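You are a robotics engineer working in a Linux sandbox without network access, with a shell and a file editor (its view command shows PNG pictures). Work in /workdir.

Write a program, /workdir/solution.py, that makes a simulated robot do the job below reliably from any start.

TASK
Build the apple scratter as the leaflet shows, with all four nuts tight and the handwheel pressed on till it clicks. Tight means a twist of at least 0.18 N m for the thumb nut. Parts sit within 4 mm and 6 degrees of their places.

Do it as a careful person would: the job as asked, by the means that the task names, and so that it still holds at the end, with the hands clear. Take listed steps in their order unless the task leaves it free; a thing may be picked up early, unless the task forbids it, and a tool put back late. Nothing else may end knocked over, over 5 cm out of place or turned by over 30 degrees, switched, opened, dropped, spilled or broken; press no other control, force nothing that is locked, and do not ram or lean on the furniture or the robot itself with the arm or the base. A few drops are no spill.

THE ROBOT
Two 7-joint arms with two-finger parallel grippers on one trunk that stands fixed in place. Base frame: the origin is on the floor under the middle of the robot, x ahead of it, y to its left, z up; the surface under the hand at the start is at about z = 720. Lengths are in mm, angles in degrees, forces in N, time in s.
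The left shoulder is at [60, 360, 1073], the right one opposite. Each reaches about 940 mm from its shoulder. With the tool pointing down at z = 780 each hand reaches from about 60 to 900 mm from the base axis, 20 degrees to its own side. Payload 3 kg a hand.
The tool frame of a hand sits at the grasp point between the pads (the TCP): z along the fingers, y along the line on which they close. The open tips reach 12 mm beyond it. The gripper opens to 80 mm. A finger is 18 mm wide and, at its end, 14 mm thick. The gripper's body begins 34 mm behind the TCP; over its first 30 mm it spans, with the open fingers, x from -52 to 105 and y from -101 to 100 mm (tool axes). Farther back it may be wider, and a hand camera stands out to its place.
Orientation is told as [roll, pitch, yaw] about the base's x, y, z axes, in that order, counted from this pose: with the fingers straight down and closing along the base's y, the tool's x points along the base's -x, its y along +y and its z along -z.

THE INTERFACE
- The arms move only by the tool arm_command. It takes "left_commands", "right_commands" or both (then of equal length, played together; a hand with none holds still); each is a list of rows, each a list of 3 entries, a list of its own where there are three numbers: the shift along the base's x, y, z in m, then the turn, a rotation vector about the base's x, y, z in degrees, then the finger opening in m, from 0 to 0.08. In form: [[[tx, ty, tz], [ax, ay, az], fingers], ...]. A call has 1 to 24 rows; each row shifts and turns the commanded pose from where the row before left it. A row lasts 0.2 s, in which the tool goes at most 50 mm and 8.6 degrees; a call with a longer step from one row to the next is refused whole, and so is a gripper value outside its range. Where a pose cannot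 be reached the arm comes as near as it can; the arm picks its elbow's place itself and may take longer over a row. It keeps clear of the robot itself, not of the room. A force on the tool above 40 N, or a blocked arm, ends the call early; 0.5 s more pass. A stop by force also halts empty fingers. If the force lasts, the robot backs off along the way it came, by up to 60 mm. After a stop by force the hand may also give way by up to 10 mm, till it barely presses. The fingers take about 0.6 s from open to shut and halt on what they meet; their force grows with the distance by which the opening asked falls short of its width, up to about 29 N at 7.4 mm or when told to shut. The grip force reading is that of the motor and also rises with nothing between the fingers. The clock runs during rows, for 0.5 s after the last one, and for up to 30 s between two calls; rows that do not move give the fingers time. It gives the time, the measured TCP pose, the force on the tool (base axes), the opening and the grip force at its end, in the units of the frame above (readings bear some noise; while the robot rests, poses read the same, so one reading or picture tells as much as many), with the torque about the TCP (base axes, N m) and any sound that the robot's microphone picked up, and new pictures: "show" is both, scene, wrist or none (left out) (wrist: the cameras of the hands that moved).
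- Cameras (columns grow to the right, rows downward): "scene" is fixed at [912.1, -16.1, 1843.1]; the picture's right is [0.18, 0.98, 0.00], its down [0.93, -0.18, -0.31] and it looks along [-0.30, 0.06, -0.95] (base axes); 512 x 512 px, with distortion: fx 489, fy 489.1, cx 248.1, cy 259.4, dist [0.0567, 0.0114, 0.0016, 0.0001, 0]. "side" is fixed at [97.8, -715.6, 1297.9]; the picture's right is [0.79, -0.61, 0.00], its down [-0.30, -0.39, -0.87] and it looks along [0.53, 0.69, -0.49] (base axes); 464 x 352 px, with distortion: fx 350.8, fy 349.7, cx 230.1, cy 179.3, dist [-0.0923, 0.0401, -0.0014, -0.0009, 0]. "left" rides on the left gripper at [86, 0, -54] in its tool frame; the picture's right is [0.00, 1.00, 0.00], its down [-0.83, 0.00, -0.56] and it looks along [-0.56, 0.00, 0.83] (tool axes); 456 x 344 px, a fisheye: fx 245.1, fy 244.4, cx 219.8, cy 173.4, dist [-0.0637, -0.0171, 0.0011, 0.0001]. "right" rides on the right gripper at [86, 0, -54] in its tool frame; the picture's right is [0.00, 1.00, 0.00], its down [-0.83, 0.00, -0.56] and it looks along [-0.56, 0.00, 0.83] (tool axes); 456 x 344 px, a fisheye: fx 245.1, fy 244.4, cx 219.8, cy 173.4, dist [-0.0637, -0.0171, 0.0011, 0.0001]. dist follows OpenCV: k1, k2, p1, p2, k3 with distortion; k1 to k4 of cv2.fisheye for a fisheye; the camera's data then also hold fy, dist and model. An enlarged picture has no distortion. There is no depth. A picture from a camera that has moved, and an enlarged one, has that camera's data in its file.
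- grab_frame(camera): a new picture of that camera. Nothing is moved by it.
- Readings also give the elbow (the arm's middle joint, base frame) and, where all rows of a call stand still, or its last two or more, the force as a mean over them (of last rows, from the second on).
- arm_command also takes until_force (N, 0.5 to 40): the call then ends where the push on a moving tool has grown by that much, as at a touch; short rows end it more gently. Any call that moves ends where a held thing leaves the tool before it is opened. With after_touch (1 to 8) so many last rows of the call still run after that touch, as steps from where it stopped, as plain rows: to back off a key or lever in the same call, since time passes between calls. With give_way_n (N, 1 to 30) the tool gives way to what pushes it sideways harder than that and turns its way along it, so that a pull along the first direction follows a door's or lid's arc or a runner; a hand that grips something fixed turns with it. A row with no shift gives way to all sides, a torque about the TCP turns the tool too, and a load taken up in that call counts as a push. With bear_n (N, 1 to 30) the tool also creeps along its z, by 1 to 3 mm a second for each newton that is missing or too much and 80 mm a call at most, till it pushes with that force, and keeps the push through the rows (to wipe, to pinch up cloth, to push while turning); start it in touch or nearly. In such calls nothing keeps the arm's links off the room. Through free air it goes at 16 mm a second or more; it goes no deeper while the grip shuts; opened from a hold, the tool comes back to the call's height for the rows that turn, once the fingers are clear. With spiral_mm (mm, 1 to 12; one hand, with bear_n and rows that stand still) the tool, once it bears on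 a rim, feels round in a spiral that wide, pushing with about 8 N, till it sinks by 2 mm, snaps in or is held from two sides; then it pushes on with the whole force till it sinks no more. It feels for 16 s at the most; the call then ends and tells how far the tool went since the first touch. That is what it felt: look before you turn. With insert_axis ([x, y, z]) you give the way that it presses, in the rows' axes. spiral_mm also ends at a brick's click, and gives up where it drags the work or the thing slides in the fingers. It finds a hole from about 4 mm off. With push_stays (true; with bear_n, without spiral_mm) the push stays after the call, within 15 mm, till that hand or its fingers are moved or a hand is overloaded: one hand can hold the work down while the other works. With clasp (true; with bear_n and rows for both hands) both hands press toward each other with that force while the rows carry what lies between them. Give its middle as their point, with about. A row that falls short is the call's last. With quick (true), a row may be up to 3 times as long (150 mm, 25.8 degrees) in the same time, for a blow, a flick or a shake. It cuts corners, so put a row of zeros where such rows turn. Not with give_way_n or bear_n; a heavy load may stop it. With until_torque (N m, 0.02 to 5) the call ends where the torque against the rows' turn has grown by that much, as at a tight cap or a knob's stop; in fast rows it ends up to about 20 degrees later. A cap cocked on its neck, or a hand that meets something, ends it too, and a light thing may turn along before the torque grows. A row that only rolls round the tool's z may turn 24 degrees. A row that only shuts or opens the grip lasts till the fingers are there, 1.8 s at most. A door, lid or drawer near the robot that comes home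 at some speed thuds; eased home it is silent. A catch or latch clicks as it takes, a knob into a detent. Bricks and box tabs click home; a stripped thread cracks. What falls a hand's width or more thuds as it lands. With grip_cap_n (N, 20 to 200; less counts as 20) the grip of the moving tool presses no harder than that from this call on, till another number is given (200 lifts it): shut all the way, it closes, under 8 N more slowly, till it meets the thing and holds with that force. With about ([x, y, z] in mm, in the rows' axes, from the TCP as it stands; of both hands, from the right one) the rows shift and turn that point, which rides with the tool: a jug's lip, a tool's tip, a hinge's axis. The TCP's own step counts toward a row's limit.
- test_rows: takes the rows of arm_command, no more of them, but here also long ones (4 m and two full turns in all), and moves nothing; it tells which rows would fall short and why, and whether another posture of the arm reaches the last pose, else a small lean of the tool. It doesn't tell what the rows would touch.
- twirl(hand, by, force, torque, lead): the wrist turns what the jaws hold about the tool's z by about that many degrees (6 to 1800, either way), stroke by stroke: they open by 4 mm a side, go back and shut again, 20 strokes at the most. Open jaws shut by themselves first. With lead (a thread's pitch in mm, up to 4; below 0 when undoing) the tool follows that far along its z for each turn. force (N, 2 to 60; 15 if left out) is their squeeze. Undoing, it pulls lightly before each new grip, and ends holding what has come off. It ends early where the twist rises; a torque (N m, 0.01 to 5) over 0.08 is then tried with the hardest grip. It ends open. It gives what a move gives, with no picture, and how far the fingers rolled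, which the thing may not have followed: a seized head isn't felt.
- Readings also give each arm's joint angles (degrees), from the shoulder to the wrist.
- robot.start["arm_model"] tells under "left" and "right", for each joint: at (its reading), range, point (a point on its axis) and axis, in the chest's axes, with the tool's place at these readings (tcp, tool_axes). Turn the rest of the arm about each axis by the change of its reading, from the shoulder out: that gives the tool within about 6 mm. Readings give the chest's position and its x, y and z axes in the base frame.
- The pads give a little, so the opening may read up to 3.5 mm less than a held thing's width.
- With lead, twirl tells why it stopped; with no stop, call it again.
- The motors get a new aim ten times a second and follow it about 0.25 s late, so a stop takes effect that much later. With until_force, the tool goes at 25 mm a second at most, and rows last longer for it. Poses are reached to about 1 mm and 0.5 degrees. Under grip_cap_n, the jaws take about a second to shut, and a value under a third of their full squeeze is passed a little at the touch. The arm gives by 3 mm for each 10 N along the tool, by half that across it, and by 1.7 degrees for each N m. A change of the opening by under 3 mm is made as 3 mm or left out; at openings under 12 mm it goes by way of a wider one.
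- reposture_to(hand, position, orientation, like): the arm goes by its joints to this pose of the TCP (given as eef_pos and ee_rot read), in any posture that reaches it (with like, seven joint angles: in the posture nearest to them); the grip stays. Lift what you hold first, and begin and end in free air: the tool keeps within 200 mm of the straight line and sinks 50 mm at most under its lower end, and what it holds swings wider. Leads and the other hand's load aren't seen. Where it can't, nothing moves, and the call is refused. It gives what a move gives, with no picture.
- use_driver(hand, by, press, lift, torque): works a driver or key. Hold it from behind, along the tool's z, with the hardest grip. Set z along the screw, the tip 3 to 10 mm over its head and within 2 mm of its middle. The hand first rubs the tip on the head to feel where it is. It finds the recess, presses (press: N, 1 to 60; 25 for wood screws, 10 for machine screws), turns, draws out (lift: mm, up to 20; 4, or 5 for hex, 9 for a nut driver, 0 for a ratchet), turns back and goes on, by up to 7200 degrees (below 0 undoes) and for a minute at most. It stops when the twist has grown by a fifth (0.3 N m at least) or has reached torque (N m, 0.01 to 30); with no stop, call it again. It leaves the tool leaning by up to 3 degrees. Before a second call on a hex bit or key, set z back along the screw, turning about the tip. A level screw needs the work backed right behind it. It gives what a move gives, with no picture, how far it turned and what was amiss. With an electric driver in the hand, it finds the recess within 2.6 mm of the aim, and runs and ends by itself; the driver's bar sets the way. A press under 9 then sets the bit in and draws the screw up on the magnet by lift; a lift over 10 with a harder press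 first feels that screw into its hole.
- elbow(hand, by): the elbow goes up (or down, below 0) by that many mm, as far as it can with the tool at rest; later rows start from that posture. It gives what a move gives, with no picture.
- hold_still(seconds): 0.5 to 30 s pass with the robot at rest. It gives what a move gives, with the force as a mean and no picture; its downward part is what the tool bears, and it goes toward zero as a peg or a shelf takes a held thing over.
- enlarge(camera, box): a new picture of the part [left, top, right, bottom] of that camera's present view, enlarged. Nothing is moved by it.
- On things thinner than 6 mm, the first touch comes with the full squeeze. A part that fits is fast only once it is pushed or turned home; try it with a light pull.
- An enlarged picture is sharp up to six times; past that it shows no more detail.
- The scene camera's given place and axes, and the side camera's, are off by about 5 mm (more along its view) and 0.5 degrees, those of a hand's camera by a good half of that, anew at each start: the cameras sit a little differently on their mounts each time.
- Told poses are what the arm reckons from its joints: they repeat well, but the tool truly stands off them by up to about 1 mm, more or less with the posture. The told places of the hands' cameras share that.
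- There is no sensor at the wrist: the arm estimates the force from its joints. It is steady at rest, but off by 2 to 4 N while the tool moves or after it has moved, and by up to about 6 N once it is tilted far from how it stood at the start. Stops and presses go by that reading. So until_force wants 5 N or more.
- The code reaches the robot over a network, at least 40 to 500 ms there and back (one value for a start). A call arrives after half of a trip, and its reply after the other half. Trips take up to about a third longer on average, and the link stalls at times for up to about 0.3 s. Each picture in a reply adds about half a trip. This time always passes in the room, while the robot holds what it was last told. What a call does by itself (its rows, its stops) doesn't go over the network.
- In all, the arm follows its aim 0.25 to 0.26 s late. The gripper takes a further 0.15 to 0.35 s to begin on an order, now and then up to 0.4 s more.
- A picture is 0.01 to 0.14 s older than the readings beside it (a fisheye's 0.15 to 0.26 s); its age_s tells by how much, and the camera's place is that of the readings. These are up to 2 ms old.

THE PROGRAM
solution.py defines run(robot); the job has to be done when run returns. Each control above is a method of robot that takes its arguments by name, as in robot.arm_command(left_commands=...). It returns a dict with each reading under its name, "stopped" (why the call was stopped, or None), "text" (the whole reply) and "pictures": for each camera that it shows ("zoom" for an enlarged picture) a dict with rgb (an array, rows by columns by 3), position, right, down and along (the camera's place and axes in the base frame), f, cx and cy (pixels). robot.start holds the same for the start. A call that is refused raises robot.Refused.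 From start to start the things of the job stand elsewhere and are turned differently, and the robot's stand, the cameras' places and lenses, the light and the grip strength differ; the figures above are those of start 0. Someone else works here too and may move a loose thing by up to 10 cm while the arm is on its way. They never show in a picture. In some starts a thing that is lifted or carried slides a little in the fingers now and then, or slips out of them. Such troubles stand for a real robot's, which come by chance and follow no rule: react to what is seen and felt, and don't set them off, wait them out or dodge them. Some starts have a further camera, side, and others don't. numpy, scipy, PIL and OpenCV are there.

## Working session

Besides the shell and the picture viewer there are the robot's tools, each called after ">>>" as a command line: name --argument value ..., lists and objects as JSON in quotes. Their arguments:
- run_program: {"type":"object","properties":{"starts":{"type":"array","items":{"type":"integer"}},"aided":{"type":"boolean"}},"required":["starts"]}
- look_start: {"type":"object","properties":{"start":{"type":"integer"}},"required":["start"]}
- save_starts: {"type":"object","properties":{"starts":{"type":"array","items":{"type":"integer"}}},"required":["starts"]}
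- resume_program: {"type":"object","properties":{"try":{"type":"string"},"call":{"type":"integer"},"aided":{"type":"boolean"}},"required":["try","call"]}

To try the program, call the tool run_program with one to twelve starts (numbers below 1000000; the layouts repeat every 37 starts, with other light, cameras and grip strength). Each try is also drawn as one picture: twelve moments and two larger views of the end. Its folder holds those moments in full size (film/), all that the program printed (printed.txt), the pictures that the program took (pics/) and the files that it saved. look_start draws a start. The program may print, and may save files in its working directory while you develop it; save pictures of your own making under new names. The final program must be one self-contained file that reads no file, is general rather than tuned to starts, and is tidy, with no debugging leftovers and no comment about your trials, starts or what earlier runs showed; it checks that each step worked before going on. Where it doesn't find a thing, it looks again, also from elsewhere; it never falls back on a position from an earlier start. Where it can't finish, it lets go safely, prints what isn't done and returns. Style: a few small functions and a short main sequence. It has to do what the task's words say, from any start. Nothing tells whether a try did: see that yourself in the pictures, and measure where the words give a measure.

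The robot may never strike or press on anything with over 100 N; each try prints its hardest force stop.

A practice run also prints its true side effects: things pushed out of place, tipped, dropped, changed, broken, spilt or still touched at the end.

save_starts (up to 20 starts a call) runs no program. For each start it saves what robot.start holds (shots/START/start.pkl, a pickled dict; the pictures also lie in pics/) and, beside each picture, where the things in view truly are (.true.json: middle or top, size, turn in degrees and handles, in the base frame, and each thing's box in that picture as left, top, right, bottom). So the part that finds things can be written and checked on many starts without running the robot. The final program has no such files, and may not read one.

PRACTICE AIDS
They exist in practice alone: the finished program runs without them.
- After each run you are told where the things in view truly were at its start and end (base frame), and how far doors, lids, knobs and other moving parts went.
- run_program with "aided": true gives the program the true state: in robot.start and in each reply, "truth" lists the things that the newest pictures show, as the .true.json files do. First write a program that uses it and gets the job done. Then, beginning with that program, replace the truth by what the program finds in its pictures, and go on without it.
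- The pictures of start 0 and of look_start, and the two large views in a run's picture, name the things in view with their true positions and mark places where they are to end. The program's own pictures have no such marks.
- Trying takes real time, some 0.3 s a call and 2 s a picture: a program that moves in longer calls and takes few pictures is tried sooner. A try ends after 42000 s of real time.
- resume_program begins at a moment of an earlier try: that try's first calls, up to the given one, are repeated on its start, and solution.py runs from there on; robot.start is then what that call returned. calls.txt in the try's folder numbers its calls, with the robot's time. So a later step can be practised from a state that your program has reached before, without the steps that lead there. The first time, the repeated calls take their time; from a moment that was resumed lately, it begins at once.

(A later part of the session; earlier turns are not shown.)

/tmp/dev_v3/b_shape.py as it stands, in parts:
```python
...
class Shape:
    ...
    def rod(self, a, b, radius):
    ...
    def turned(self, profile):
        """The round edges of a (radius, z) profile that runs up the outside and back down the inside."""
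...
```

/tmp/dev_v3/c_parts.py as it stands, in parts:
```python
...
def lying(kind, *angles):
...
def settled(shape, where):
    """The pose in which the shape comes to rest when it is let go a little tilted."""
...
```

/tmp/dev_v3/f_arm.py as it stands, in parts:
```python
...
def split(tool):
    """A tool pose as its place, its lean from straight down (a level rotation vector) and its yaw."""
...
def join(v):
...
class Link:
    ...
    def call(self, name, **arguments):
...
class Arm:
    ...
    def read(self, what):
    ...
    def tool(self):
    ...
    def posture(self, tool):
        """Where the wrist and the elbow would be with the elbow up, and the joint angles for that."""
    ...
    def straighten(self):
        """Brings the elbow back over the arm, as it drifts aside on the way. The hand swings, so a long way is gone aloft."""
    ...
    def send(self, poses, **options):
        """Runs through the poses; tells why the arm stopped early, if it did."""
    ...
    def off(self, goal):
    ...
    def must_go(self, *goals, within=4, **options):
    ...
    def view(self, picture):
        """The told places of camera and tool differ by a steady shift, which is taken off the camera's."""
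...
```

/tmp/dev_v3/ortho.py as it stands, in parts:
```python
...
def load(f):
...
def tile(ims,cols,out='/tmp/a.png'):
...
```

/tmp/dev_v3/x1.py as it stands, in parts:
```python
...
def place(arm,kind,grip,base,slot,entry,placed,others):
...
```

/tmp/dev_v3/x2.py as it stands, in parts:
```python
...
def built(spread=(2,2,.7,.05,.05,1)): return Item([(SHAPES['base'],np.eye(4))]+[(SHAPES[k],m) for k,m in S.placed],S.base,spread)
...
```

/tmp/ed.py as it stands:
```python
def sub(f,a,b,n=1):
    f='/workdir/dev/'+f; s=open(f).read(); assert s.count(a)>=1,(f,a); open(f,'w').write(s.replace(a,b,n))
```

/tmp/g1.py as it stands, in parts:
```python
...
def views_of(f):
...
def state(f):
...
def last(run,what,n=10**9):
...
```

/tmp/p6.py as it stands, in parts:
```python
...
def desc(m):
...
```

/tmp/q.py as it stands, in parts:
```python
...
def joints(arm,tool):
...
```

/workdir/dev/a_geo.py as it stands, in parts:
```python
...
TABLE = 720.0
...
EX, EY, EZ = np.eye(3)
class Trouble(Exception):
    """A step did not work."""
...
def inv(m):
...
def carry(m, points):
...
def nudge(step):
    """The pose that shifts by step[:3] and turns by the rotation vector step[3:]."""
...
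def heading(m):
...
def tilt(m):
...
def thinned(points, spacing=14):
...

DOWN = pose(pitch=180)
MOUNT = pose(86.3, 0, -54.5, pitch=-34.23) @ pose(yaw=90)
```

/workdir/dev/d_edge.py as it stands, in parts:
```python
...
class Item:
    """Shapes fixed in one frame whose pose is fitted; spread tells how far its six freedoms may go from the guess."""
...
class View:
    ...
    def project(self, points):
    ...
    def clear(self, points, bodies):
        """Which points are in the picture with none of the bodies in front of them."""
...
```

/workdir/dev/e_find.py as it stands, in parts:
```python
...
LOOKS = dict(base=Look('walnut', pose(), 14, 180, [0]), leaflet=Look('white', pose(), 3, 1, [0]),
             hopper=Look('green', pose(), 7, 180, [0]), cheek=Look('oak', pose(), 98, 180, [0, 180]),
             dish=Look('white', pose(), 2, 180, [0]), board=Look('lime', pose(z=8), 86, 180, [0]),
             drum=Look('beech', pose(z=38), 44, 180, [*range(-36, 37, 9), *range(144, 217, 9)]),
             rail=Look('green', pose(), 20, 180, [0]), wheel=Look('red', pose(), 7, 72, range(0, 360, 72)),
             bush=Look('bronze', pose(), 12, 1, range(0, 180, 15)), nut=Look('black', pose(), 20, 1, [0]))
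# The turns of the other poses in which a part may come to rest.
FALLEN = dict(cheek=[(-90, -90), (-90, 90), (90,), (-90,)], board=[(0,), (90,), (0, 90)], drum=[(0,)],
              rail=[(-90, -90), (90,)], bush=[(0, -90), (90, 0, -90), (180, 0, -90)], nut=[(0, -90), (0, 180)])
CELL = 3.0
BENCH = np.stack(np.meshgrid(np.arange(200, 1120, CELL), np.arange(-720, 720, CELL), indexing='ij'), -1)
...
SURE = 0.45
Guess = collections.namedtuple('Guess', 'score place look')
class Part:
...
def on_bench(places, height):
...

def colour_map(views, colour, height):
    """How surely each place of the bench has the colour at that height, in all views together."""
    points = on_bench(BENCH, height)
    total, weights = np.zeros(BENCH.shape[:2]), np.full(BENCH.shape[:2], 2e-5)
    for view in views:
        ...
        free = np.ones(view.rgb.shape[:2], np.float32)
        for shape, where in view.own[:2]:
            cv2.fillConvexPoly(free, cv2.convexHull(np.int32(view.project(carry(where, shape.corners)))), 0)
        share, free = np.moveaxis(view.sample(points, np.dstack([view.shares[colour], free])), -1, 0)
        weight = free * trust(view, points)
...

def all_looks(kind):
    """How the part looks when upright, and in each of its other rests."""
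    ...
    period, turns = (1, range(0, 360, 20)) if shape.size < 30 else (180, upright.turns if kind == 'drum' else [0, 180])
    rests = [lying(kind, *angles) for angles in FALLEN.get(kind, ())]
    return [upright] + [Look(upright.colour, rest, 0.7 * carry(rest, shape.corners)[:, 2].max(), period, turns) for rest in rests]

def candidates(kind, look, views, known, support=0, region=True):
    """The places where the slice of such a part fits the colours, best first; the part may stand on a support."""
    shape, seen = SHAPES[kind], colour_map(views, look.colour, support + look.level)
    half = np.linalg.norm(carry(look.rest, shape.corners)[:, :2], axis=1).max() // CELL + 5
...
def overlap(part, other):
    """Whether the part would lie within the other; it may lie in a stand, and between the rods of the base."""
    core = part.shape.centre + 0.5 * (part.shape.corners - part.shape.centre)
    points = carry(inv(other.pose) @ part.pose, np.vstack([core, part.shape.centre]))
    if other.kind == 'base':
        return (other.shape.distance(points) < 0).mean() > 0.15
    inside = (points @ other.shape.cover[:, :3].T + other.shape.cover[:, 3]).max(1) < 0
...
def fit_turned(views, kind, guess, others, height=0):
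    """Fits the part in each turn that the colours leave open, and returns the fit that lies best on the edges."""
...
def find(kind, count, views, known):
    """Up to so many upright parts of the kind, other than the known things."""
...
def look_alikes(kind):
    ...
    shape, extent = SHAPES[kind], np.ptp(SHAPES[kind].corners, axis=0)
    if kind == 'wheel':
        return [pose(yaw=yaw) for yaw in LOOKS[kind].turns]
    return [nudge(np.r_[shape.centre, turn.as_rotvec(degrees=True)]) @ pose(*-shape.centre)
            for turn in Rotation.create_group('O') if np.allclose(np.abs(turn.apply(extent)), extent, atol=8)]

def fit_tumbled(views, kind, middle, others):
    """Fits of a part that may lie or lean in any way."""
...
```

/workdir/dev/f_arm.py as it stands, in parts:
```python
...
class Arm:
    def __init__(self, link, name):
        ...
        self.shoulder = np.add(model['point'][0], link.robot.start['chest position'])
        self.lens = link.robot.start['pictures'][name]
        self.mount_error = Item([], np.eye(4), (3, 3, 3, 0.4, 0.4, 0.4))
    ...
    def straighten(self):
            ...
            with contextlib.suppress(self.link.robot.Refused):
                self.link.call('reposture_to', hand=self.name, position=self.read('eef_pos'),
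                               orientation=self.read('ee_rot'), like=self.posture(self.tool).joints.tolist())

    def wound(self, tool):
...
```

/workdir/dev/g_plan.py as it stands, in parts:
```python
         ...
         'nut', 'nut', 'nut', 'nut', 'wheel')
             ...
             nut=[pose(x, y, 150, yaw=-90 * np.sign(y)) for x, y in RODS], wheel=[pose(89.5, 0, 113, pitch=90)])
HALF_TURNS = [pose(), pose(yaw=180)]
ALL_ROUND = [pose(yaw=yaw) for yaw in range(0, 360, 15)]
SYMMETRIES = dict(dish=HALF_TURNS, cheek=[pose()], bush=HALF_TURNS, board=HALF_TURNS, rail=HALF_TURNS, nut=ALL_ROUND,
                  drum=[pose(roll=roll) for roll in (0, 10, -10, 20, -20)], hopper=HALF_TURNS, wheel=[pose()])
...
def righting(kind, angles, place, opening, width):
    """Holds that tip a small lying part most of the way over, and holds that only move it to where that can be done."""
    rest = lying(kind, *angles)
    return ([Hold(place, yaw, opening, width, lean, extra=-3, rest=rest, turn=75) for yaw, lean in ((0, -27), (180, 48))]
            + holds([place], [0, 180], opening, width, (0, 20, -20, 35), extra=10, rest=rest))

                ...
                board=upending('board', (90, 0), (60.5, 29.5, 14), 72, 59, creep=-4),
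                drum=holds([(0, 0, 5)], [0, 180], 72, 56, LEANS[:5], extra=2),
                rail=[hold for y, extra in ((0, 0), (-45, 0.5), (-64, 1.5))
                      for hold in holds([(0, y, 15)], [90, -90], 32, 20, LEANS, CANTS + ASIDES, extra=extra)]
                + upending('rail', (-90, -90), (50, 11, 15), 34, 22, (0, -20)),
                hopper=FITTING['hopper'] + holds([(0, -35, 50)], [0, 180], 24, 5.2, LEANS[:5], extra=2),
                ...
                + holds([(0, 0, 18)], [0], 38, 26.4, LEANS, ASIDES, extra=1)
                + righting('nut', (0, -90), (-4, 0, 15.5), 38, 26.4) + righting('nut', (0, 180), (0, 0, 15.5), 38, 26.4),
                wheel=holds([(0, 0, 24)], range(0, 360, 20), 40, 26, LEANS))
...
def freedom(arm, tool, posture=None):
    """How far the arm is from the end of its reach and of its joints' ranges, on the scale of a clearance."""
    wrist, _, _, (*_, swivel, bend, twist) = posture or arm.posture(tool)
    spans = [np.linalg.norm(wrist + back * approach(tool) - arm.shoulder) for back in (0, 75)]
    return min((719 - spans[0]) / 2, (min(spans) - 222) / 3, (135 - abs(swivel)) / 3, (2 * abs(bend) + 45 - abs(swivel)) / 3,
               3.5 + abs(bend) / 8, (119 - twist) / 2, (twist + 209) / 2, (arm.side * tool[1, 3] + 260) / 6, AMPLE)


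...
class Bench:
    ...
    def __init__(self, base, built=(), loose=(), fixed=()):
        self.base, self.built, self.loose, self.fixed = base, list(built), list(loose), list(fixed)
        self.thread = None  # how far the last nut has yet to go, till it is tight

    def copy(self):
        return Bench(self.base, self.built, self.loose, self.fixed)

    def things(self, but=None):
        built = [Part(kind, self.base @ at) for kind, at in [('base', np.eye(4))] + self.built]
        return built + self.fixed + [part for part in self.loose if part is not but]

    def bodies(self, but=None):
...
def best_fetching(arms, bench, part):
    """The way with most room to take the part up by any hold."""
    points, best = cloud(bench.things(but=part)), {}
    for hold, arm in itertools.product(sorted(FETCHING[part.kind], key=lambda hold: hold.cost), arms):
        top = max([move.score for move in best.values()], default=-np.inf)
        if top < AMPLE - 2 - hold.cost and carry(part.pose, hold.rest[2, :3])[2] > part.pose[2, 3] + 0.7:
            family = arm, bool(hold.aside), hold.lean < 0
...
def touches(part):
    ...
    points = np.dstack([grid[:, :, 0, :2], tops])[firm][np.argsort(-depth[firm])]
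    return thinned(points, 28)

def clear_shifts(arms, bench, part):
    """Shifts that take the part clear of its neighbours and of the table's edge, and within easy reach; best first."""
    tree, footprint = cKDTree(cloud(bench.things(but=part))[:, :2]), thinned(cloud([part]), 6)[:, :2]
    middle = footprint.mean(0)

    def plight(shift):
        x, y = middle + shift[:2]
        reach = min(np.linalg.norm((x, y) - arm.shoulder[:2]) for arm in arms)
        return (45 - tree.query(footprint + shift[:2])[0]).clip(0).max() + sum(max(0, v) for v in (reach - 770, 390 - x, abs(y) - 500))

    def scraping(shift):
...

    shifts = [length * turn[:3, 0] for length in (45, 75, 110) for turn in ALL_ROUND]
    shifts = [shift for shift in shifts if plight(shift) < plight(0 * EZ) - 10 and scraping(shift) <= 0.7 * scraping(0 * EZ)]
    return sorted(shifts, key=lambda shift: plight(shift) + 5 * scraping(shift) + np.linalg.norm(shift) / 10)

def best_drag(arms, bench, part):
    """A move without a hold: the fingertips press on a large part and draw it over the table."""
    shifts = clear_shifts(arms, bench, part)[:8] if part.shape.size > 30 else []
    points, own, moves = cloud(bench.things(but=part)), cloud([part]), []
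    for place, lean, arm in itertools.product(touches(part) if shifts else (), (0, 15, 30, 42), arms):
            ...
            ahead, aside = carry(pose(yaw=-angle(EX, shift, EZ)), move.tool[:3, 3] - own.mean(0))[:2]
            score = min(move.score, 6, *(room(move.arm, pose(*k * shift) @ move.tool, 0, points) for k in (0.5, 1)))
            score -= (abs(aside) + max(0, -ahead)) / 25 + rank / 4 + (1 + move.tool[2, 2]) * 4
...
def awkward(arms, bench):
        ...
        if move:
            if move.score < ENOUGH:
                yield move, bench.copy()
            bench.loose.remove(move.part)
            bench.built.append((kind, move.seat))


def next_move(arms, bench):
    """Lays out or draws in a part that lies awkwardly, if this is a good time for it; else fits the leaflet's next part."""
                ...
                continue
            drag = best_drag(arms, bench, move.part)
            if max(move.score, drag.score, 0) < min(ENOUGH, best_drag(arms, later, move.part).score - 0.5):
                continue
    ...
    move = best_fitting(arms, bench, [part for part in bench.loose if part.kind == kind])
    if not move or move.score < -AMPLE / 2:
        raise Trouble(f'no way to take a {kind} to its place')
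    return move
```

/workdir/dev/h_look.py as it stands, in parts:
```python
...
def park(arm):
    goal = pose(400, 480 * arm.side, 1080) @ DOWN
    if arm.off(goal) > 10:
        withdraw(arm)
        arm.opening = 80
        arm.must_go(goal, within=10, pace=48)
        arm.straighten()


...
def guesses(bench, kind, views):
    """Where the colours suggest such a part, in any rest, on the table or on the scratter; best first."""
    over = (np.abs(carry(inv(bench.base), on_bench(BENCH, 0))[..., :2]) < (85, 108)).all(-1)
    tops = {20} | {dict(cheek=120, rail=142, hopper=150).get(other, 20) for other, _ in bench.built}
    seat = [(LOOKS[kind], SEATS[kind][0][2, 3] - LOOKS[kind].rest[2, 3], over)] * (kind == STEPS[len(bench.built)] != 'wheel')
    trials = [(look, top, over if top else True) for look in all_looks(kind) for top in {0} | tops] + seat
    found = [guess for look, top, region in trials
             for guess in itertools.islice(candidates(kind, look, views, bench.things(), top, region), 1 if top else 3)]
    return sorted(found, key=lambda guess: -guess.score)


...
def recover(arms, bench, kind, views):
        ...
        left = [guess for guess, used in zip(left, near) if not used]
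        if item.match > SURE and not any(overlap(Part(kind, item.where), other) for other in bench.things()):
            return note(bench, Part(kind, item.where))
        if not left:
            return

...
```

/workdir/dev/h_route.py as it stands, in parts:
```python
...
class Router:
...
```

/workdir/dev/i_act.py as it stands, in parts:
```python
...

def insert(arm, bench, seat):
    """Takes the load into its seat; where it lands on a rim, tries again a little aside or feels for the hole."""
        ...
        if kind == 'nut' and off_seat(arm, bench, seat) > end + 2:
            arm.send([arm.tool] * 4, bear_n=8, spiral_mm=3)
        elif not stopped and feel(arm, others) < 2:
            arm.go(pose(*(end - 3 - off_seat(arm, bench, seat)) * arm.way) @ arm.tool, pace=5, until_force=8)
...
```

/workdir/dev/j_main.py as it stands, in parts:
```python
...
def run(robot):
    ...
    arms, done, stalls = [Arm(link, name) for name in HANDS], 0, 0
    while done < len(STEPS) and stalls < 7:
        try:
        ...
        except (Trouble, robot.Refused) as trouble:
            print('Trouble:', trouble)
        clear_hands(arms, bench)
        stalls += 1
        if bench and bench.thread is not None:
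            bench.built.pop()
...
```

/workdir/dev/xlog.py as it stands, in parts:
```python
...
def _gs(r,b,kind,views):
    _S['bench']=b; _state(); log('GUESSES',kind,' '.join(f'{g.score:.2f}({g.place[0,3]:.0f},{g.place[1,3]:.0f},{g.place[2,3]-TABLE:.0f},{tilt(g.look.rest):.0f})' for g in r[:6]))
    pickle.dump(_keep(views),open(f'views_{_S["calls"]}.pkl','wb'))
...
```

View /tmp/a.png

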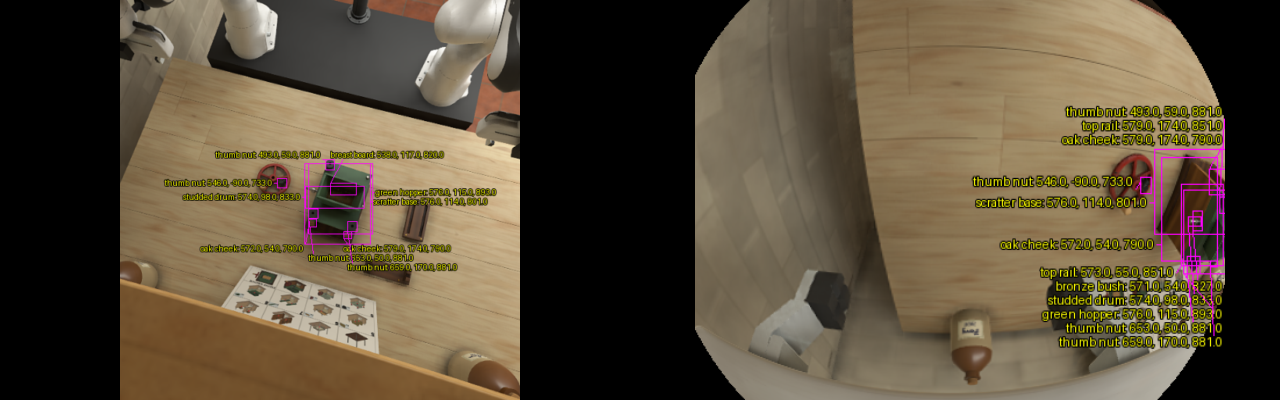

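```bash
cd /workdir && cp -r dev /tmp/dev_v4 && python3 - <<'E'
exec(open('/tmp/ed.py').read())
# rests
sub('e_find.py',"nut=[(0, -90), (0, 180)])","nut=[(0, -90), (0, -67), (0, 180)])\n# The axis and the step of the turns that leave a part as it is, where these are not half turns.\nSPINS = dict(nut=(EZ, 3), drum=(EX, 3), cheek=(EZ, 360), wheel=(EZ, 360))")
sub('e_find.py',"""    rests = [lying(kind, *angles) for angles in FALLEN.get(kind, ())]
""","""    rests = [pose(z=28)] if kind == 'drum' else [lying(kind, *angles) for angles in FALLEN.get(kind, ())]
""")
sub('e_find.py',"(0, 90)], drum=[(0,)],\n              rail=[(-90, -90), (90,)], bush","(0, 90)],\n              rail=[(-90, -90), (90,)], bush")
sub('e_find.py','''def colour_map(views, colour, height):
    """How surely each place of the bench has the colour at that height, in all views together."""
    points = on_bench(BENCH, height)
''','''def colour_map(views, colour, height, known=()):
    """How surely each place of the bench has the colour at that height, where no known thing of that colour is seen."""
    points = on_bench(BENCH, height)
    alike = [part.body for part in known if part.kind in LOOKS and LOOKS[part.kind].colour == colour]
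''')
sub('e_find.py','''        for shape, where in view.own[:2]:
            cv2.fillConvexPoly(free, cv2.convexHull(np.int32(view.project(carry(where, shape.corners)))), 0)
''','''        for corners in (carry(where, hull.points) for shape, where in view.own[:2] + alike for hull in shape.hulls):
            cv2.fillConvexPoly(free, cv2.convexHull(np.int32(view.project(corners))), 0)
''')
sub('e_find.py','''def all_looks(kind):''','''def table_top(views):
    """Which places of the bench lie on the table."""
    bare = cv2.morphologyEx(np.uint8(colour_map(views, 'table', 0) > 0.5), cv2.MORPH_OPEN, np.ones((9, 9)))
    outline = cv2.convexHull(cv2.findNonZero(bare)) if bare.any() else np.zeros((1, 2), np.int32)
    return cv2.erode(cv2.fillConvexPoly(0 * bare, outline, 1), np.ones((5, 5))) > 0


def all_looks(kind):''')
sub('e_find.py',"support + look.level)","support + look.level, known)")
sub('e_find.py','''    if kind == 'wheel':
        return [pose(yaw=yaw) for yaw in LOOKS[kind].turns]
''','''    if kind in ('wheel', 'drum'):
        return HALF_TURNS if kind == 'drum' else [pose(yaw=yaw) for yaw in LOOKS[kind].turns]
''')
sub('g_plan.py',"HALF_TURNS = [pose(), pose(yaw=180)]\nALL_ROUND = [pose(yaw=yaw) for yaw in range(0, 360, 15)]\n","")
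sub('a_geo.py',"DOWN = pose(pitch=180)\n","DOWN = pose(pitch=180)\nHALF_TURNS = [pose(), pose(yaw=180)]\nALL_ROUND = [pose(yaw=yaw) for yaw in range(0, 360, 15)]\n")
sub('e_find.py','''def fit_tumbled(''','''def nearest_rest(kind, where):
    """Of the poses in which the part is the same, the one that is nearest to one of its rests."""
    (axis, step), ups = SPINS.get(kind, (EZ, 180)), np.array([look.rest[2, :3] for look in all_looks(kind)])
    return max((where @ nudge(np.r_[0, 0, 0, turn * axis]) for turn in range(0, 360, step)),
               key=lambda turned: round((ups @ turned[2, :3]).max(), 4))


def fit_tumbled(''')
sub('e_find.py',"""    if other.kind == 'base':
""","""    if other.kind in ('base', 'wheel'):
""")
sub('e_find.py',"it may lie in a stand, and between the rods of the base.","it may lie in a stand, and between rods or spokes.")
# guesses
sub('h_look.py','''    """Where the colours suggest such a part, in any rest, on the table or on the scratter; best first."""
''','''    """Where such a part may be: in its seat, or where the colours suggest it in any rest; best first."""
''')
sub('h_look.py','''    seat = [(LOOKS[kind], SEATS[kind][0][2, 3] - LOOKS[kind].rest[2, 3], over)] * (kind == STEPS[len(bench.built)] != 'wheel')
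    trials = [(look, top, over if top else True) for look in all_looks(kind) for top in {0} | tops] + seat
    found = [guess for look, top, region in trials
             for guess in itertools.islice(candidates(kind, look, views, bench.things(), top, region), 1 if top else 3)]
    return sorted(found, key=lambda guess: -guess.score)
''','''    table, upright = table_top(views), LOOKS[kind]
    found = [Guess(0.4, bench.base @ seat @ inv(upright.rest), upright._replace(turns=[0]))
             for seat in bench.free_seats(kind) if kind == STEPS[len(bench.built)] != 'wheel']
    for look, top in itertools.product(all_looks(kind), {0} | tops):
        found += itertools.islice(candidates(kind, look, views, bench.things(), top, over if top else table), 1 if top else 6)
    return sorted(found, key=lambda guess: bench.doubt(guess.place[:2, 3]) - guess.score)
''')
sub('g_plan.py','''till it is tight

''','''till it is tight
        self.mishap, self.in_vain = base[:2, 3], []

    def doubt(self, place):
        """A lost part is less likely far from the last mishap, and where it was looked for in vain."""
        misses = sum(np.linalg.norm(place - other) < 25 for other in self.in_vain)
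        return min(0.25, np.linalg.norm(place - self.mishap) / 1200) + 0.2 * misses

''')
sub('h_look.py','''        if item.match > SURE and not any(overlap(Part(kind, item.where), other) for other in bench.things()):
            return note(bench, Part(kind, item.where))
        if not left:
''','''        part = Part(kind, nearest_rest(kind, item.where))
        if item.match > SURE and not any(overlap(part, other) for other in bench.things()):
            bench.in_vain.clear()
            return note(bench, part)
        bench.in_vain.append(place[:2])
        if not left:
''')
sub('j_main.py','''            print('Trouble:', trouble)
''','''            print('Trouble:', trouble)
            if bench:
                bench.mishap = max(arms, key=lambda arm: arm.off(arm.parking)).tool[:2, 3]
''')
sub('f_arm.py',"        self.lens = link","        self.parking = pose(400, 480 * self.side, 1080) @ DOWN\n        self.lens = link")
sub('h_look.py','''    goal = pose(400, 480 * arm.side, 1080) @ DOWN
    if arm.off(goal) > 10:
        withdraw(arm)
        arm.opening = 80
        arm.must_go(goal, within=10, pace=48)
        arm.straighten()
''','''    """Takes the hand out of the way; by its joints, where the arm is too cramped to go straight."""
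    if arm.off(arm.parking) > 10:
        try:
            withdraw(arm)
            arm.opening = 80
            arm.must_go(arm.parking, within=10, pace=48)
        except Trouble:
            arm.swing(arm.parking)
        arm.straighten()
''')
sub('f_arm.py','''                self.link.call('reposture_to', hand=self.name, position=self.read('eef_pos'),
                               orientation=self.read('ee_rot'), like=self.posture(self.tool).joints.tolist())
''','''                self.swing(self.tool)

    def swing(self, tool):
        """Goes to the pose by the joints, with the elbow up."""
        turn = Rotation.from_matrix((tool @ DOWN)[:3, :3]).as_euler('xyz', degrees=True)
        self.link.call('reposture_to', hand=self.name, position=tool[:3, 3].tolist(), orientation=turn.tolist(),
                       like=self.posture(tool).joints.tolist())
''')
# planning
sub('g_plan.py','''    """How far the arm is from the end of its reach and of its joints' ranges, on the scale of a clearance."""
    wrist, _, _, (*_, swivel, bend, twist) = posture or arm.posture(tool)
    spans = [np.linalg.norm(wrist + back * approach(tool) - arm.shoulder) for back in (0, 75)]
''','''    """How far the arm is from the end of its reach, of its joints' ranges and from the other arm, scaled as a clearance."""
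    wrist, _, _, (*_, swivel, bend, twist) = posture or arm.posture(tool)
    behind = wrist + 75 * approach(tool)
    spans = [np.linalg.norm(point - arm.shoulder) for point in (wrist, behind)]
    apart = np.linalg.norm(behind[:2] - arm.shoulder[:2] * (1, -1))
''')
sub('g_plan.py',"(arm.side * tool[1, 3] + 260) / 6, AMPLE)","(arm.side * tool[1, 3] + 260) / 6,\n               (apart - 290) / 3, AMPLE)")
sub('g_plan.py','''    rest = lying(kind, *angles)
    return ([Hold(place, yaw, opening, width, lean, extra=-3, rest=rest, turn=75) for''','''    rest = lying(kind, *angles)
    turn = min(75, tilt(rest) - 15)
    return ([Hold(place, yaw, opening, width, lean, extra=-3, rest=rest, turn=turn) for''')
sub('g_plan.py',"""                + righting('nut', (0, -90), (-4, 0, 15.5), 38, 26.4) + righting""","""                + righting('nut', (0, -90), (-4, 0, 15.5), 38, 26.4) + righting('nut', (0, -67), (-4, 0, 16.5), 38, 26.4)
                + righting""")
sub('g_plan.py','''    points, best = cloud(bench.things(but=part)), {}
''','''    points, best = cloud(bench.things(but=part)), {}
    level = max(hold.rest[2, :3] @ part.pose[2, :3] for hold in FETCHING[part.kind])
''')
sub('g_plan.py',"carry(part.pose, hold.rest[2, :3])[2] > part.pose[2, 3] + 0.7:","hold.rest[2, :3] @ part.pose[2, :3] > max(0.4, level - 0.05):")
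sub('g_plan.py',"holds([(0, 0, 5)], [0, 180], 72, 56, LEANS[:5], extra=2)","holds([(x, 0, 5) for x in (0, 25, -25)], [0, 180], 72, 56, LEANS, extra=2)")
sub('g_plan.py','''    tree, footprint = cKDTree(cloud(bench.things(but=part))[:, :2]), thinned(cloud([part]), 6)[:, :2]
    middle = footprint.mean(0)
''','''    points, footprint = cloud(bench.things(but=part)), thinned(cloud([part]), 6)[:, :2]
    tree, tall = cKDTree(points[:, :2]), cKDTree(points[points[:, 2] > TABLE + 45, :2])
''')
sub('g_plan.py','''        x, y = middle + shift[:2]
        reach = min(np.linalg.norm((x, y) - arm.shoulder[:2]) for arm in arms)
        return (45 - tree.query(footprint + shift[:2])[0]).clip(0).max() + sum(max(0, v) for v in (reach - 770, 390 - x, abs(y) - 500))
''','''        x, y = footprint.mean(0) + shift[:2]
        reach = min(np.linalg.norm((x, y) - arm.shoulder[:2]) for arm in arms)
        crowding = 45 - tree.query(footprint + shift[:2])[0].min(), (130 - tall.query((x, y))[0]) / 2
        return np.clip([*crowding, reach - 770, 390 - x, abs(y) - 500], 0, None).sum()
''')
sub('g_plan.py',"for length in (45, 75, 110) for","for length in (45, 75, 110, 155, 200) for")
sub('g_plan.py',"np.linalg.norm(shift) / 10)","np.linalg.norm(shift) / 8)")
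sub('g_plan.py',"for k in (0.5, 1)))","for k in (0.35, 0.7, 1)))")
sub('g_plan.py','''press on a large part and draw it over the table."""
    shifts = clear_shifts(arms, bench, part)[:8] if part.shape.size > 30 else []
''','''press on the part and draw it over the table."""
    shifts = clear_shifts(arms, bench, part)[:10]
''')
sub('g_plan.py','''            drag = best_drag(arms, bench, move.part)
            if max''','''        if move.score < ENOUGH and move.part.shape.size > 30:
            drag = best_drag(arms, bench, move.part)
            if max''')
sub('g_plan.py','''        if move.score < ENOUGH:
            if move.score < best_fetching(arms, later, move.part).score - 0.5 > -AMPLE / 2:
                continue
''','''        if move.score < ENOUGH and move.score < best_fetching(arms, later, move.part).score - 0.5 > -AMPLE / 2:
            continue
''')
sub('g_plan.py','''    if not move or move.score < -AMPLE / 2:
        raise Trouble(f'no way to take a {kind} to its place')
    return move
''','''    return move if move and move.score > -AMPLE / 2 else way_out(arms, bench, kind)
''')
sub('g_plan.py','''def next_move(''','''def way_out(arms, bench, kind):
    """Frees a part that no hold gets at: lays a neighbour aside, or else drags the part itself."""
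    parts = [part for part in bench.loose if part.kind == kind]
    for part, other in itertools.product(parts, bench.loose):
        if other is not part and np.linalg.norm((other.pose - part.pose)[:2, 3]) < 150 + other.shape.size:
            cleared = Bench(bench.base, bench.built, [loose for loose in bench.loose if loose is not other], bench.fixed)
            move = best_fetching(arms, bench, other)
            if min(move.score, best_fetching(arms, cleared, part).score) > 0:
                score, move = laid_out(arms, bench, move, bench)
                if score > 0:
                    return move
    for part in parts:
        move = best_drag(arms, bench, part)
        if move.score > -AMPLE / 2:
            return move
    raise Trouble(f'no way to take a {kind} to its place')


def next_move(''')
# spiral
sub('i_act.py','''            arm.send([arm.tool] * 4, bear_n=8, spiral_mm=3)
''','''            feel_for_rod(arm, bench, seat)
''')
sub('i_act.py','''def insert(''','''def feel_for_rod(arm, bench, seat):
    """Feels round till the nut sinks onto its rod. The scratter may be drawn along, so it is measured anew."""
    arm.send([arm.tool] * 4, bear_n=8, spiral_mm=3)
    drawn = (arm.tool @ arm.load.grip - bench.base @ seat)[:2, 3]
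    if np.linalg.norm(drawn) > 1.5 and off_seat(arm, bench, seat) < THREAD_TOP + 2:
        bench.stand(pose(*drawn) @ bench.base)
        size_up(arm, bench, [Item([(arm.load.shape, arm.load.grip)], arm.tool, np.zeros(6))])


def insert(''')
sub('j_main.py',"stalls < 7","stalls < 10")
E
sed -i 's/for g in r\[:6\]/for g in r[:7]/' dev/xlog.py
./build.sh && cat > /tmp/d5.py <<'E'
exec(open('/tmp/p6.py').read()); exec(open('/tmp/g1.py').read())
import warnings; warnings.simplefilter('ignore')
for run,kind,n in ((26,'drum',9999),(21,'drum',9999),(10,'rail',768),(17,'cheek',387),(17,'cheek',9999),(12,'nut',9999),(19,'board',578),(2,'drum',460),(9,'drum',1049),(15,'board',779)):
    b=state(last(f'027_start{run}','state',n))
    for p in b.loose: p.pose=nearest_rest(p.kind,p.pose)
    print(run,[show(p.pose) for p in b.loose if p.kind==kind][-1]); t=time.time()
    while STEPS[len(b.built)]!=kind:
        k=STEPS[len(b.built)]; b.loose.remove([p for p in b.loose if p.kind==k][0]); b.built.append((k,b.free_seats(k)[0]))
    for k in range(4):
        try: m=next_move(arms,b)
        except Trouble as e: print('    ',e); break
        print('    ','FIT' if m.seat is not None else '',desc(m),'->',show(m.goal),'%.0fs'%(time.time()-t)); b.loose.remove(m.part)
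        if m.seat is not None:
            b.built.append((m.part.kind,m.seat))
            if not any(p.kind==kind for p in b.loose): break
        else: b.loose.append(Part(m.part.kind,nearest_rest(m.part.kind,settled(m.part.shape,m.goal))))
E
python3 /tmp/d5.py
```

```text
26 (776.0 402.0 747.3 | 0.78 0.58 -153.12)
      DRAG wheel(941,-370)r 3.5 by [ -78. -134.] tool (906.5 -410.6 748.4 | 0.00 42.00 -150.00) -> (863.0 -504.4 719.9 | -0.00 0.00 144.19) 8s
      wheel(863,-504)r 8.0 l-20 -> (398.3 180.0 720.0 | 0.00 0.00 0.00) 9s
     FIT drum(776,402)l 6.9 -> (684.4 -37.6 831.7 | 10.00 0.00 -91.46) 10s
21 (652.4 19.1 782.3 | -1.53 -50.84 -105.14)
      drum(652,19)l 8.9 -> (676.0 340.0 747.0 | 0.00 0.00 180.00) 1s
     FIT drum(676,340)l 5.3 -> (586.4 -100.2 831.5 | 0.00 0.00 -89.87) 2s
10 (541.4 240.7 747.4 | -4.35 -86.52 113.21)
      DRAG rail(541,241)l 5.5 by [-52. 193.] tool (549.3 225.6 764.4 | 0.00 15.00 -45.00) -> (489.6 433.9 747.4 | -4.35 -86.52 113.21) 5s
      rail(490,434)l 8.4 l-20 t90 -> (340.0 -29.0 815.0 | -90.00 0.00 180.00) 6s
     FIT rail(340,-29)r 4.9 -> (562.1 -94.5 839.2 | 0.00 0.00 -89.72) 7s
     FIT rail(721,359)l 4.9 -> (561.5 25.5 839.2 | 0.00 0.00 -89.72) 8s
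17 (584.2 160.5 730.1 | -0.15 77.51 -82.94)
      DRAG cheek(584,161)r 4.5 by [ 0. 45.] tool (615.9 165.5 753.7 | 0.00 15.00 -60.00) -> (584.2 205.5 730.1 | -0.15 77.51 -82.94) 50s
     no way to take a cheek to its place
17 (601.6 208.9 729.6 | 94.22 -90.00 0.00)
     no way to take a cheek to its place
12 (662.1 -278.8 729.2 | 0.40 -63.82 -2.25)
      nut(662,-279)r 4.3 l-27 t52 -> (702.9 -239.9 722.4 | 0.00 -15.00 0.00) 0s
     FIT nut(700,-240)r 7.6 -> (684.1 22.0 870.9 | 0.00 0.00 -175.72) 1s
19 (427.1 226.3 724.2 | 90.00 -0.00 -31.53)
      board(427,226)r 4.3 t90 -> (428.3 -291.7 773.5 | 135.00 90.00 0.00) 1s
     FIT board(428,-292)r 7.0 -> (524.6 51.7 778.6 | 0.00 0.00 -85.56) 3s
2 (684.7 173.8 748.2 | 0.00 -0.00 -90.88)
      drum(685,174)l 5.9 l40 -> (340.0 264.0 747.0 | 0.00 0.00 90.00) 2s
     FIT drum(340,264)l 4.1 -> (517.9 21.2 832.4 | -20.00 0.00 -95.36) 3s
9 (716.6 215.1 747.8 | 0.00 -0.00 -9.71)
      DRAG drum(717,215)l 4.8 by [-193.   52.] tool (645.3 230.1 767.2 | 0.00 42.00 75.00) -> (523.5 266.9 747.8 | 0.00 -0.00 -9.71) 7s
      DRAG drum(523,267)l 5.5 by [-106.   28.] tool (446.4 282.0 766.2 | 0.00 15.00 -15.00) -> (417.2 295.4 747.8 | -0.00 0.00 -9.71) 17s
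      drum(417,295)l 6.2 l30 -> (360.0 296.0 747.0 | 0.00 0.00 -90.00) 19s
     FIT drum(360,296)l 4.0 -> (577.7 114.2 832.6 | -20.00 0.00 -91.57) 20s
15 (648.7 319.2 750.4 | 106.32 2.38 -8.18)
      board(649,319)l 7.1 t90 -> (468.3 251.7 773.5 | -135.00 90.00 0.00) 1s
     FIT board(468,252)l 3.2 -> (631.8 75.8 780.2 | 0.00 0.00 85.56) 2s
```

```bash
cd /workdir && cat > /tmp/d6.py <<'E'
exec(open('/tmp/p6.py').read()); exec(open('/tmp/g1.py').read())
import warnings; warnings.simplefilter('ignore')
for run,kind,n in ((17,'cheek',387),(17,'cheek',9999),(10,'rail',768)):
    b=state(last(f'027_start{run}','state',n)); p=[p for p in b.loose if p.kind==kind][-1]; p.pose=nearest_rest(kind,p.pose)
    t=time.time(); S=clear_shifts(arms,b,p); print(run,cloud([p]).min(0),cloud([p]).max(0),len(S),[tuple(s[:2].round().astype(int).tolist()) for s in S[:10]],len(touches(p)),'%.1f'%(time.time()-t))
    t=time.time(); f=best_fetching(arms,b,p); print('  fetch',f.score,'%.1f'%(time.time()-t)); t=time.time(); d=best_drag(arms,b,p); print('  drag',d.score,'%.1f'%(time.time()-t))
    print([(q.kind,q.pose[:2,3].round().tolist(),round(heading(q.pose))) for q in b.things(p) if np.linalg.norm((q.pose-p.pose)[:2,3])<330])
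E
python3 /tmp/d6.py
```

```text
17 [489.66  49.62 720.28] [690.95 174.61 761.55] 21 [(-12, 43), (0, 45), (12, 43), (-22, 39), (23, 39), (-32, 32), (53, 53), (38, 65), (32, 32), (-53, 53)] 39 1.2
  fetch -24.0 0.0
  drag 4.5037020714885285 23.9
[('base', [601.0, -8.0], -83), ('dish', [601.0, -8.0], 97), ('cheek', [594.0, 52.0], 97), ('rack', [599.0, 260.0], 1), ('rack', [600.0, 300.0], 0), ('cradle', [790.0, 224.0], -90), ('board', [599.0, 260.0], 1), ('board', [600.0, 300.0], 0), ('drum', [790.0, 224.0], -90), ('nut', [380.0, 1.0], 0), ('wheel', [378.0, 181.0], 0)]
17 [506.84 102.13 719.62] [703.69 215.84 739.62] 0 [] 36 0.4
  fetch -21.301585801422576 0.0
  drag -inf 0.3
[('base', [601.0, -8.0], -83), ('dish', [601.0, -8.0], 97), ('cheek', [594.0, 51.0], 97), ('rack', [599.0, 260.0], 1), ('rack', [600.0, 300.0], 0), ('cradle', [790.0, 224.0], -90), ('board', [599.0, 260.0], 1), ('board', [600.0, 300.0], 0), ('drum', [790.0, 224.0], -90), ('nut', [380.0, 1.0], 0), ('wheel', [378.0, 181.0], 0)]
10 [451.28 188.63 736.97] [638.64 271.98 759.13] 22 [(-52, 193), (-100, 173), (-141, 141), (-77, 134), (0, 200), (-40, 150), (-110, 110), (52, 193), (-55, 95), (0, 155)] 3 0.3
  fetch -0.3860365109963426 0.0
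  drag 5.516076530687708 1.9
[('base', [562.0, -35.0], -90), ('dish', [562.0, -35.0], 90), ('cheek', [561.0, 25.0], 90), ('bush', [561.0, 25.0], -90), ('board', [600.0, -34.0], 90), ('board', [524.0, -35.0], 90), ('drum', [562.0, -35.0], -90), ('rack', [551.0, 210.0], 0), ('rack', [550.0, 250.0], -1), ('cradle', [742.0, 174.0], -92), ('nut', [340.0, 221.0], 0), ('rail', [721.0, 359.0], -90)]
```

```bash
cd /workdir && python3 - <<'E'
exec(open('/tmp/ed.py').read())
sub('g_plan.py',"+ upending('rail', (-90, -90), (50, 11, 15), 34, 22, (0, -20)),","+ [hold for y in (50, 30, 72) for hold in upending('rail', (-90, -90), (y, 11, 15), 34, 22, (0, -20))],")
sub('g_plan.py',"        if move.score < ENOUGH and move.part.shape.size > 30:","        if move.score < 0.5 and move.part.shape.size > 30:")
sub('g_plan.py',"    return thinned(points, 28)","    return thinned(points, np.clip(0.45 * part.shape.size, 8, 40))")
sub('g_plan.py',"""< 150 + other.shape.size:""","""< 120 + part.shape.size + other.shape.size:""")
sub('g_plan.py',"""            if min(move.score, best_fetching(arms, cleared, part).score) > 0:
""","""            if move.score > 0 and any(best(arms, cleared, part).score > 0 for best in (best_fetching, best_drag)):
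""")
E
./build.sh; sed -i "s/for run,kind,n in ((26.*/for run,kind,n in ((10,'rail',768),(17,'cheek',9999),(9,'drum',1049)):/" /tmp/d5.py; python3 /tmp/d5.py
cat > /tmp/d7.py <<'E'
exec(open('/tmp/g1.py').read())
import warnings; warnings.simplefilter('ignore')
ims=[]
for run,kind,n,mis in ((15,'nut',1315,(747,0)),(10,'rail',820,(490,324)),(10,'rail',870,(490,324)),(9,'nut',1762,(804,173)),(26,'board',760,(460,160)),(12,'nut',1105,(650,-280))):
    r=f'027_start{run}'; f=last(r,'views',n); k=int(f[:-4].split('_')[-1]); b=state(last(r,'state',k)); v=views_of(f); b.mishap=np.array(mis)
    t=time.time(); G=guesses(b,kind,v); print(run,k,kind,len(v),f'{time.time()-t:.0f}s',' '.join(f'{g.score:.2f}({g.place[0,3]:.0f},{g.place[1,3]:.0f},{g.place[2,3]-TABLE:.0f},{tilt(g.look.rest):.0f})' for g in G[:9]))
    ims.append(np.uint8(np.dstack([colour_map(v,'table',0)*255,table_top(v)*90,colour_map(v,LOOKS[kind].colour,20,b.things())*255])))
tile(ims,3)
E
python3 /tmp/d7.py
```

```text
10 (541.4 240.7 747.4 | -4.35 -86.52 113.21)
      rail(541,241)l 4.1 l-20 t90 -> (340.0 -29.0 815.0 | 90.00 -0.00 0.00) 1s
     FIT rail(340,-29)r 4.9 -> (562.1 -94.5 839.2 | 0.00 0.00 -89.72) 2s
     FIT rail(721,359)l 4.9 -> (561.5 25.5 839.2 | 0.00 0.00 -89.72) 3s
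17 (601.6 208.9 729.6 | 94.22 -90.00 0.00)
      wheel(378,181)r 10.0 l20 -> (380.0 141.7 720.0 | 0.00 0.00 -90.00) 19s
      wheel(380,142)r 9.8 l20 -> (380.0 141.7 720.0 | 0.00 0.00 -90.00) 37s
      wheel(380,142)r 9.8 l20 -> (380.0 141.7 720.0 | 0.00 0.00 -90.00) 55s
      wheel(380,142)r 9.8 l20 -> (380.0 141.7 720.0 | 0.00 0.00 -90.00) 73s
9 (716.6 215.1 747.8 | 0.00 -0.00 -9.71)
      DRAG drum(717,215)l 4.8 by [-193.   52.] tool (645.3 230.1 767.2 | 0.00 42.00 75.00) -> (523.5 266.9 747.8 | 0.00 -0.00 -9.71) 7s
      DRAG drum(523,267)l 5.5 by [-106.   28.] tool (446.4 282.0 766.2 | 0.00 15.00 -15.00) -> (417.2 295.4 747.8 | -0.00 0.00 -9.71) 14s
      drum(417,295)l 6.2 l30 -> (360.0 296.0 747.0 | 0.00 0.00 -90.00) 16s
     FIT drum(360,296)l 4.0 -> (577.7 114.2 832.6 | -20.00 0.00 -91.57) 18s
15 1315 nut 8 4s 0.40(747,-0,151,0) 0.40(757,119,151,0) 0.40(588,13,151,0) 0.40(597,132,151,0) 0.25(767,12,120,180) 0.25(776,15,120,90) 0.24(776,15,120,67) 0.24(776,18,120,0) 0.20(767,6,150,180)
10 803 rail 8 5s 0.46(467,291,0,90) 0.52(461,201,0,90) 0.53(647,228,0,90) 0.54(854,-228,0,90) 0.52(830,-255,0,90) 0.48(851,-105,0,90) 0.28(440,219,0,0) 0.40(562,-93,119,0) 0.40(561,27,119,0)
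10 869 rail 16 7s 0.36(557,312,0,90) 0.35(581,315,0,90) 0.32(476,222,0,90) 0.46(839,-102,0,90) 0.43(842,-171,0,90) 0.33(647,228,0,90) 0.40(562,-94,119,0) 0.40(562,26,119,0) 0.16(518,258,0,0)
9 1762 nut 8 4s 0.77(548,-90,0,180) 0.72(548,-90,0,90) 0.68(548,-90,0,67) 0.58(545,-90,0,0) 0.40(500,179,150,0) 0.38(818,-630,0,90) 0.35(821,-630,0,180) 0.32(818,-630,0,0) 0.32(827,-630,0,67)
26 756 board 8 6s 0.49(467,126,0,0) 0.46(452,141,0,90) 0.43(446,129,0,0) 0.43(449,120,0,90) 0.39(461,159,0,90) 0.40(470,126,0,90) 0.41(440,114,0,0) 0.38(458,126,0,0) 0.37(440,135,0,0)
12 1103 nut 8 4s 0.76(653,-279,0,90) 0.75(653,-279,0,180) 0.73(653,-279,0,67) 0.61(653,-279,0,0) 0.46(854,-333,0,180) 0.45(857,-336,0,90) 0.40(854,-336,0,67) 0.37(854,-336,0,0) 0.36(722,-33,0,67)
```

View /tmp/a.png

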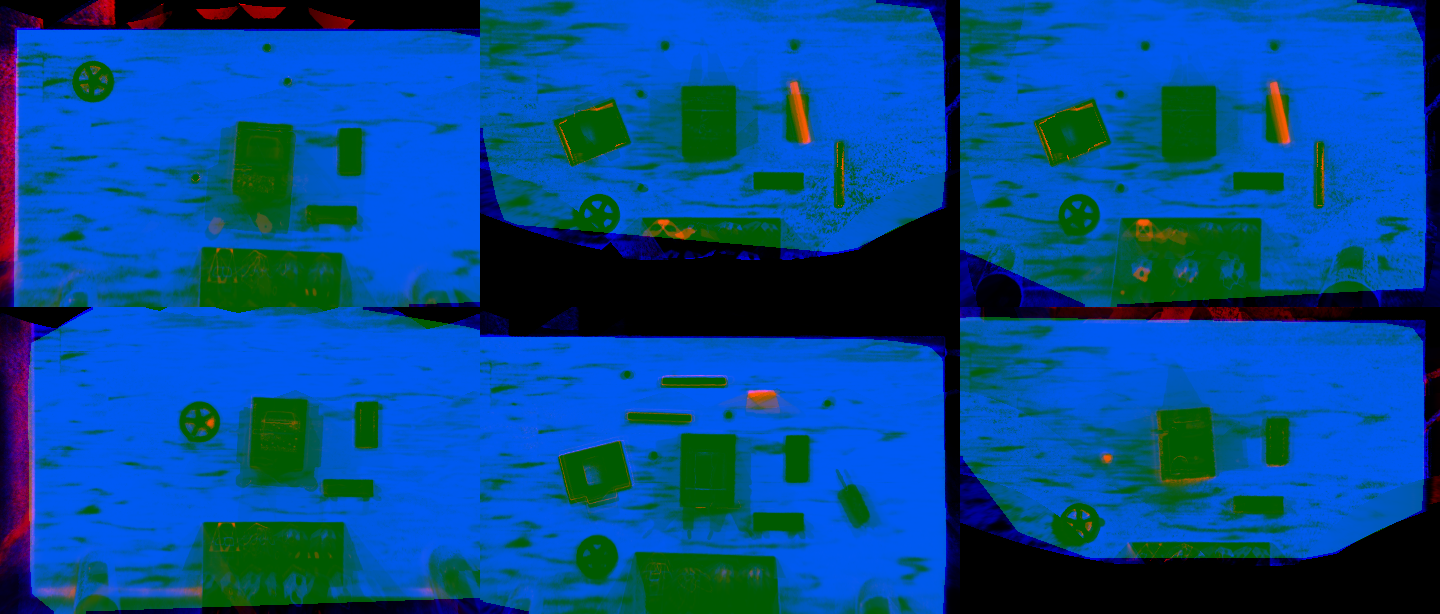

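```bash
cd /workdir && for f in runs/02[67]_start*/log.txt; do echo -n "$(echo $f | cut -d/ -f2) "; grep -m1 FOUND $f | grep -oE "(leaflet|drum)\([^)]*\)" | tr '\n' ' '; echo; done; cat > /tmp/d8.py <<'E'
exec(open('/tmp/g1.py').read())
import warnings; warnings.simplefilter('ignore')
r='027_start10'; f=last(r,'views',900); k=int(f[:-4].split('_')[-1]); b=state(last(r,'state',k)); v=views_of(f)
for g in itertools.islice(candidates('leaflet',LOOKS['leaflet'],v,b.things()),4):
    it=fit_turned(v[:8],'leaflet',g,b.bodies()); print(g.score,show(g.place),show(it.where),it.match)
print(find('leaflet',1,v,b.things()))
tile([np.uint8(colour_map(v,'white',3)*255)[...,None].repeat(3,2),np.uint8(v[1].rgb[:,:,::-1]),np.uint8(v[2].rgb[:,:,::-1])],3)
E
python3 /tmp/d8.py
```

```text
026_start75 drum(741,224,-90) leaflet(836,-14,0) 
026_start76 drum(741,224,-91) leaflet(815,28,-2) 
026_start77 drum(791,225,-91) leaflet(892,70,1) 
026_start78 drum(791,275,-90) leaflet(896,76,-2) 
026_start79 drum(791,324,-90) leaflet(901,90,-1) 
026_start80 drum(741,175,-90) leaflet(841,-50,-0) 
026_start81 drum(791,224,-90) leaflet(887,10,-1) 
026_start82 drum(741,175,-90) leaflet(846,35,-0) 
026_start83 drum(742,325,-91) leaflet(842,101,-0) 
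026_start84 drum(741,174,-90) leaflet(849,-28,-0) 
026_start85 drum(791,227,-90) leaflet(891,2,0) 
026_start88 drum(843,275,-91) leaflet(948,51,1) 
027_start1 drum(741,225,-91) leaflet(836,-13,0) 
027_start10 drum(742,174,-92) leaflet(850,-29,-1) 
027_start12 drum(792,174,-91) leaflet(902,1,-0) 
027_start14 drum(844,274,-91) leaflet(950,50,1) 
027_start15 drum(842,274,-90) leaflet(951,177,-3) 
027_start17 drum(790,224,-90) leaflet(898,20,-1) 
027_start19 drum(741,274,-91) leaflet(847,40,1) 
027_start2 drum(741,225,-91) leaflet(816,29,-1) 
027_start21 drum(741,125,-90) leaflet(843,-76,-2) 
027_start22 drum(741,175,-90) leaflet(851,-41,-1) 
027_start26 drum(842,174,-90) leaflet(936,-101,-2) 
027_start9 drum(741,324,-91) leaflet(842,100,-0) 
0.3100205 (200.0 462.0 720.0 | 0.00 0.00 0.00) (198.5 454.2 720.0 | 0.00 0.00 -0.22) 0.43373454220670066
0.28756025 (200.0 528.0 720.0 | 0.00 0.00 0.00) (198.1 531.6 720.0 | 0.00 0.00 -0.13) 0.3780913130459622
0.2665469 (200.0 594.0 720.0 | 0.00 0.00 0.00) (198.3 601.2 720.0 | 0.00 0.00 -0.11) 0.38805980779539884
0.24665004 (200.0 111.0 720.0 | 0.00 0.00 0.00) (192.7 116.7 720.0 | -0.00 0.00 -0.03) 0.30106625351122085
[<__main__.Part object at 0x7fa98ca0fc50>]
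```

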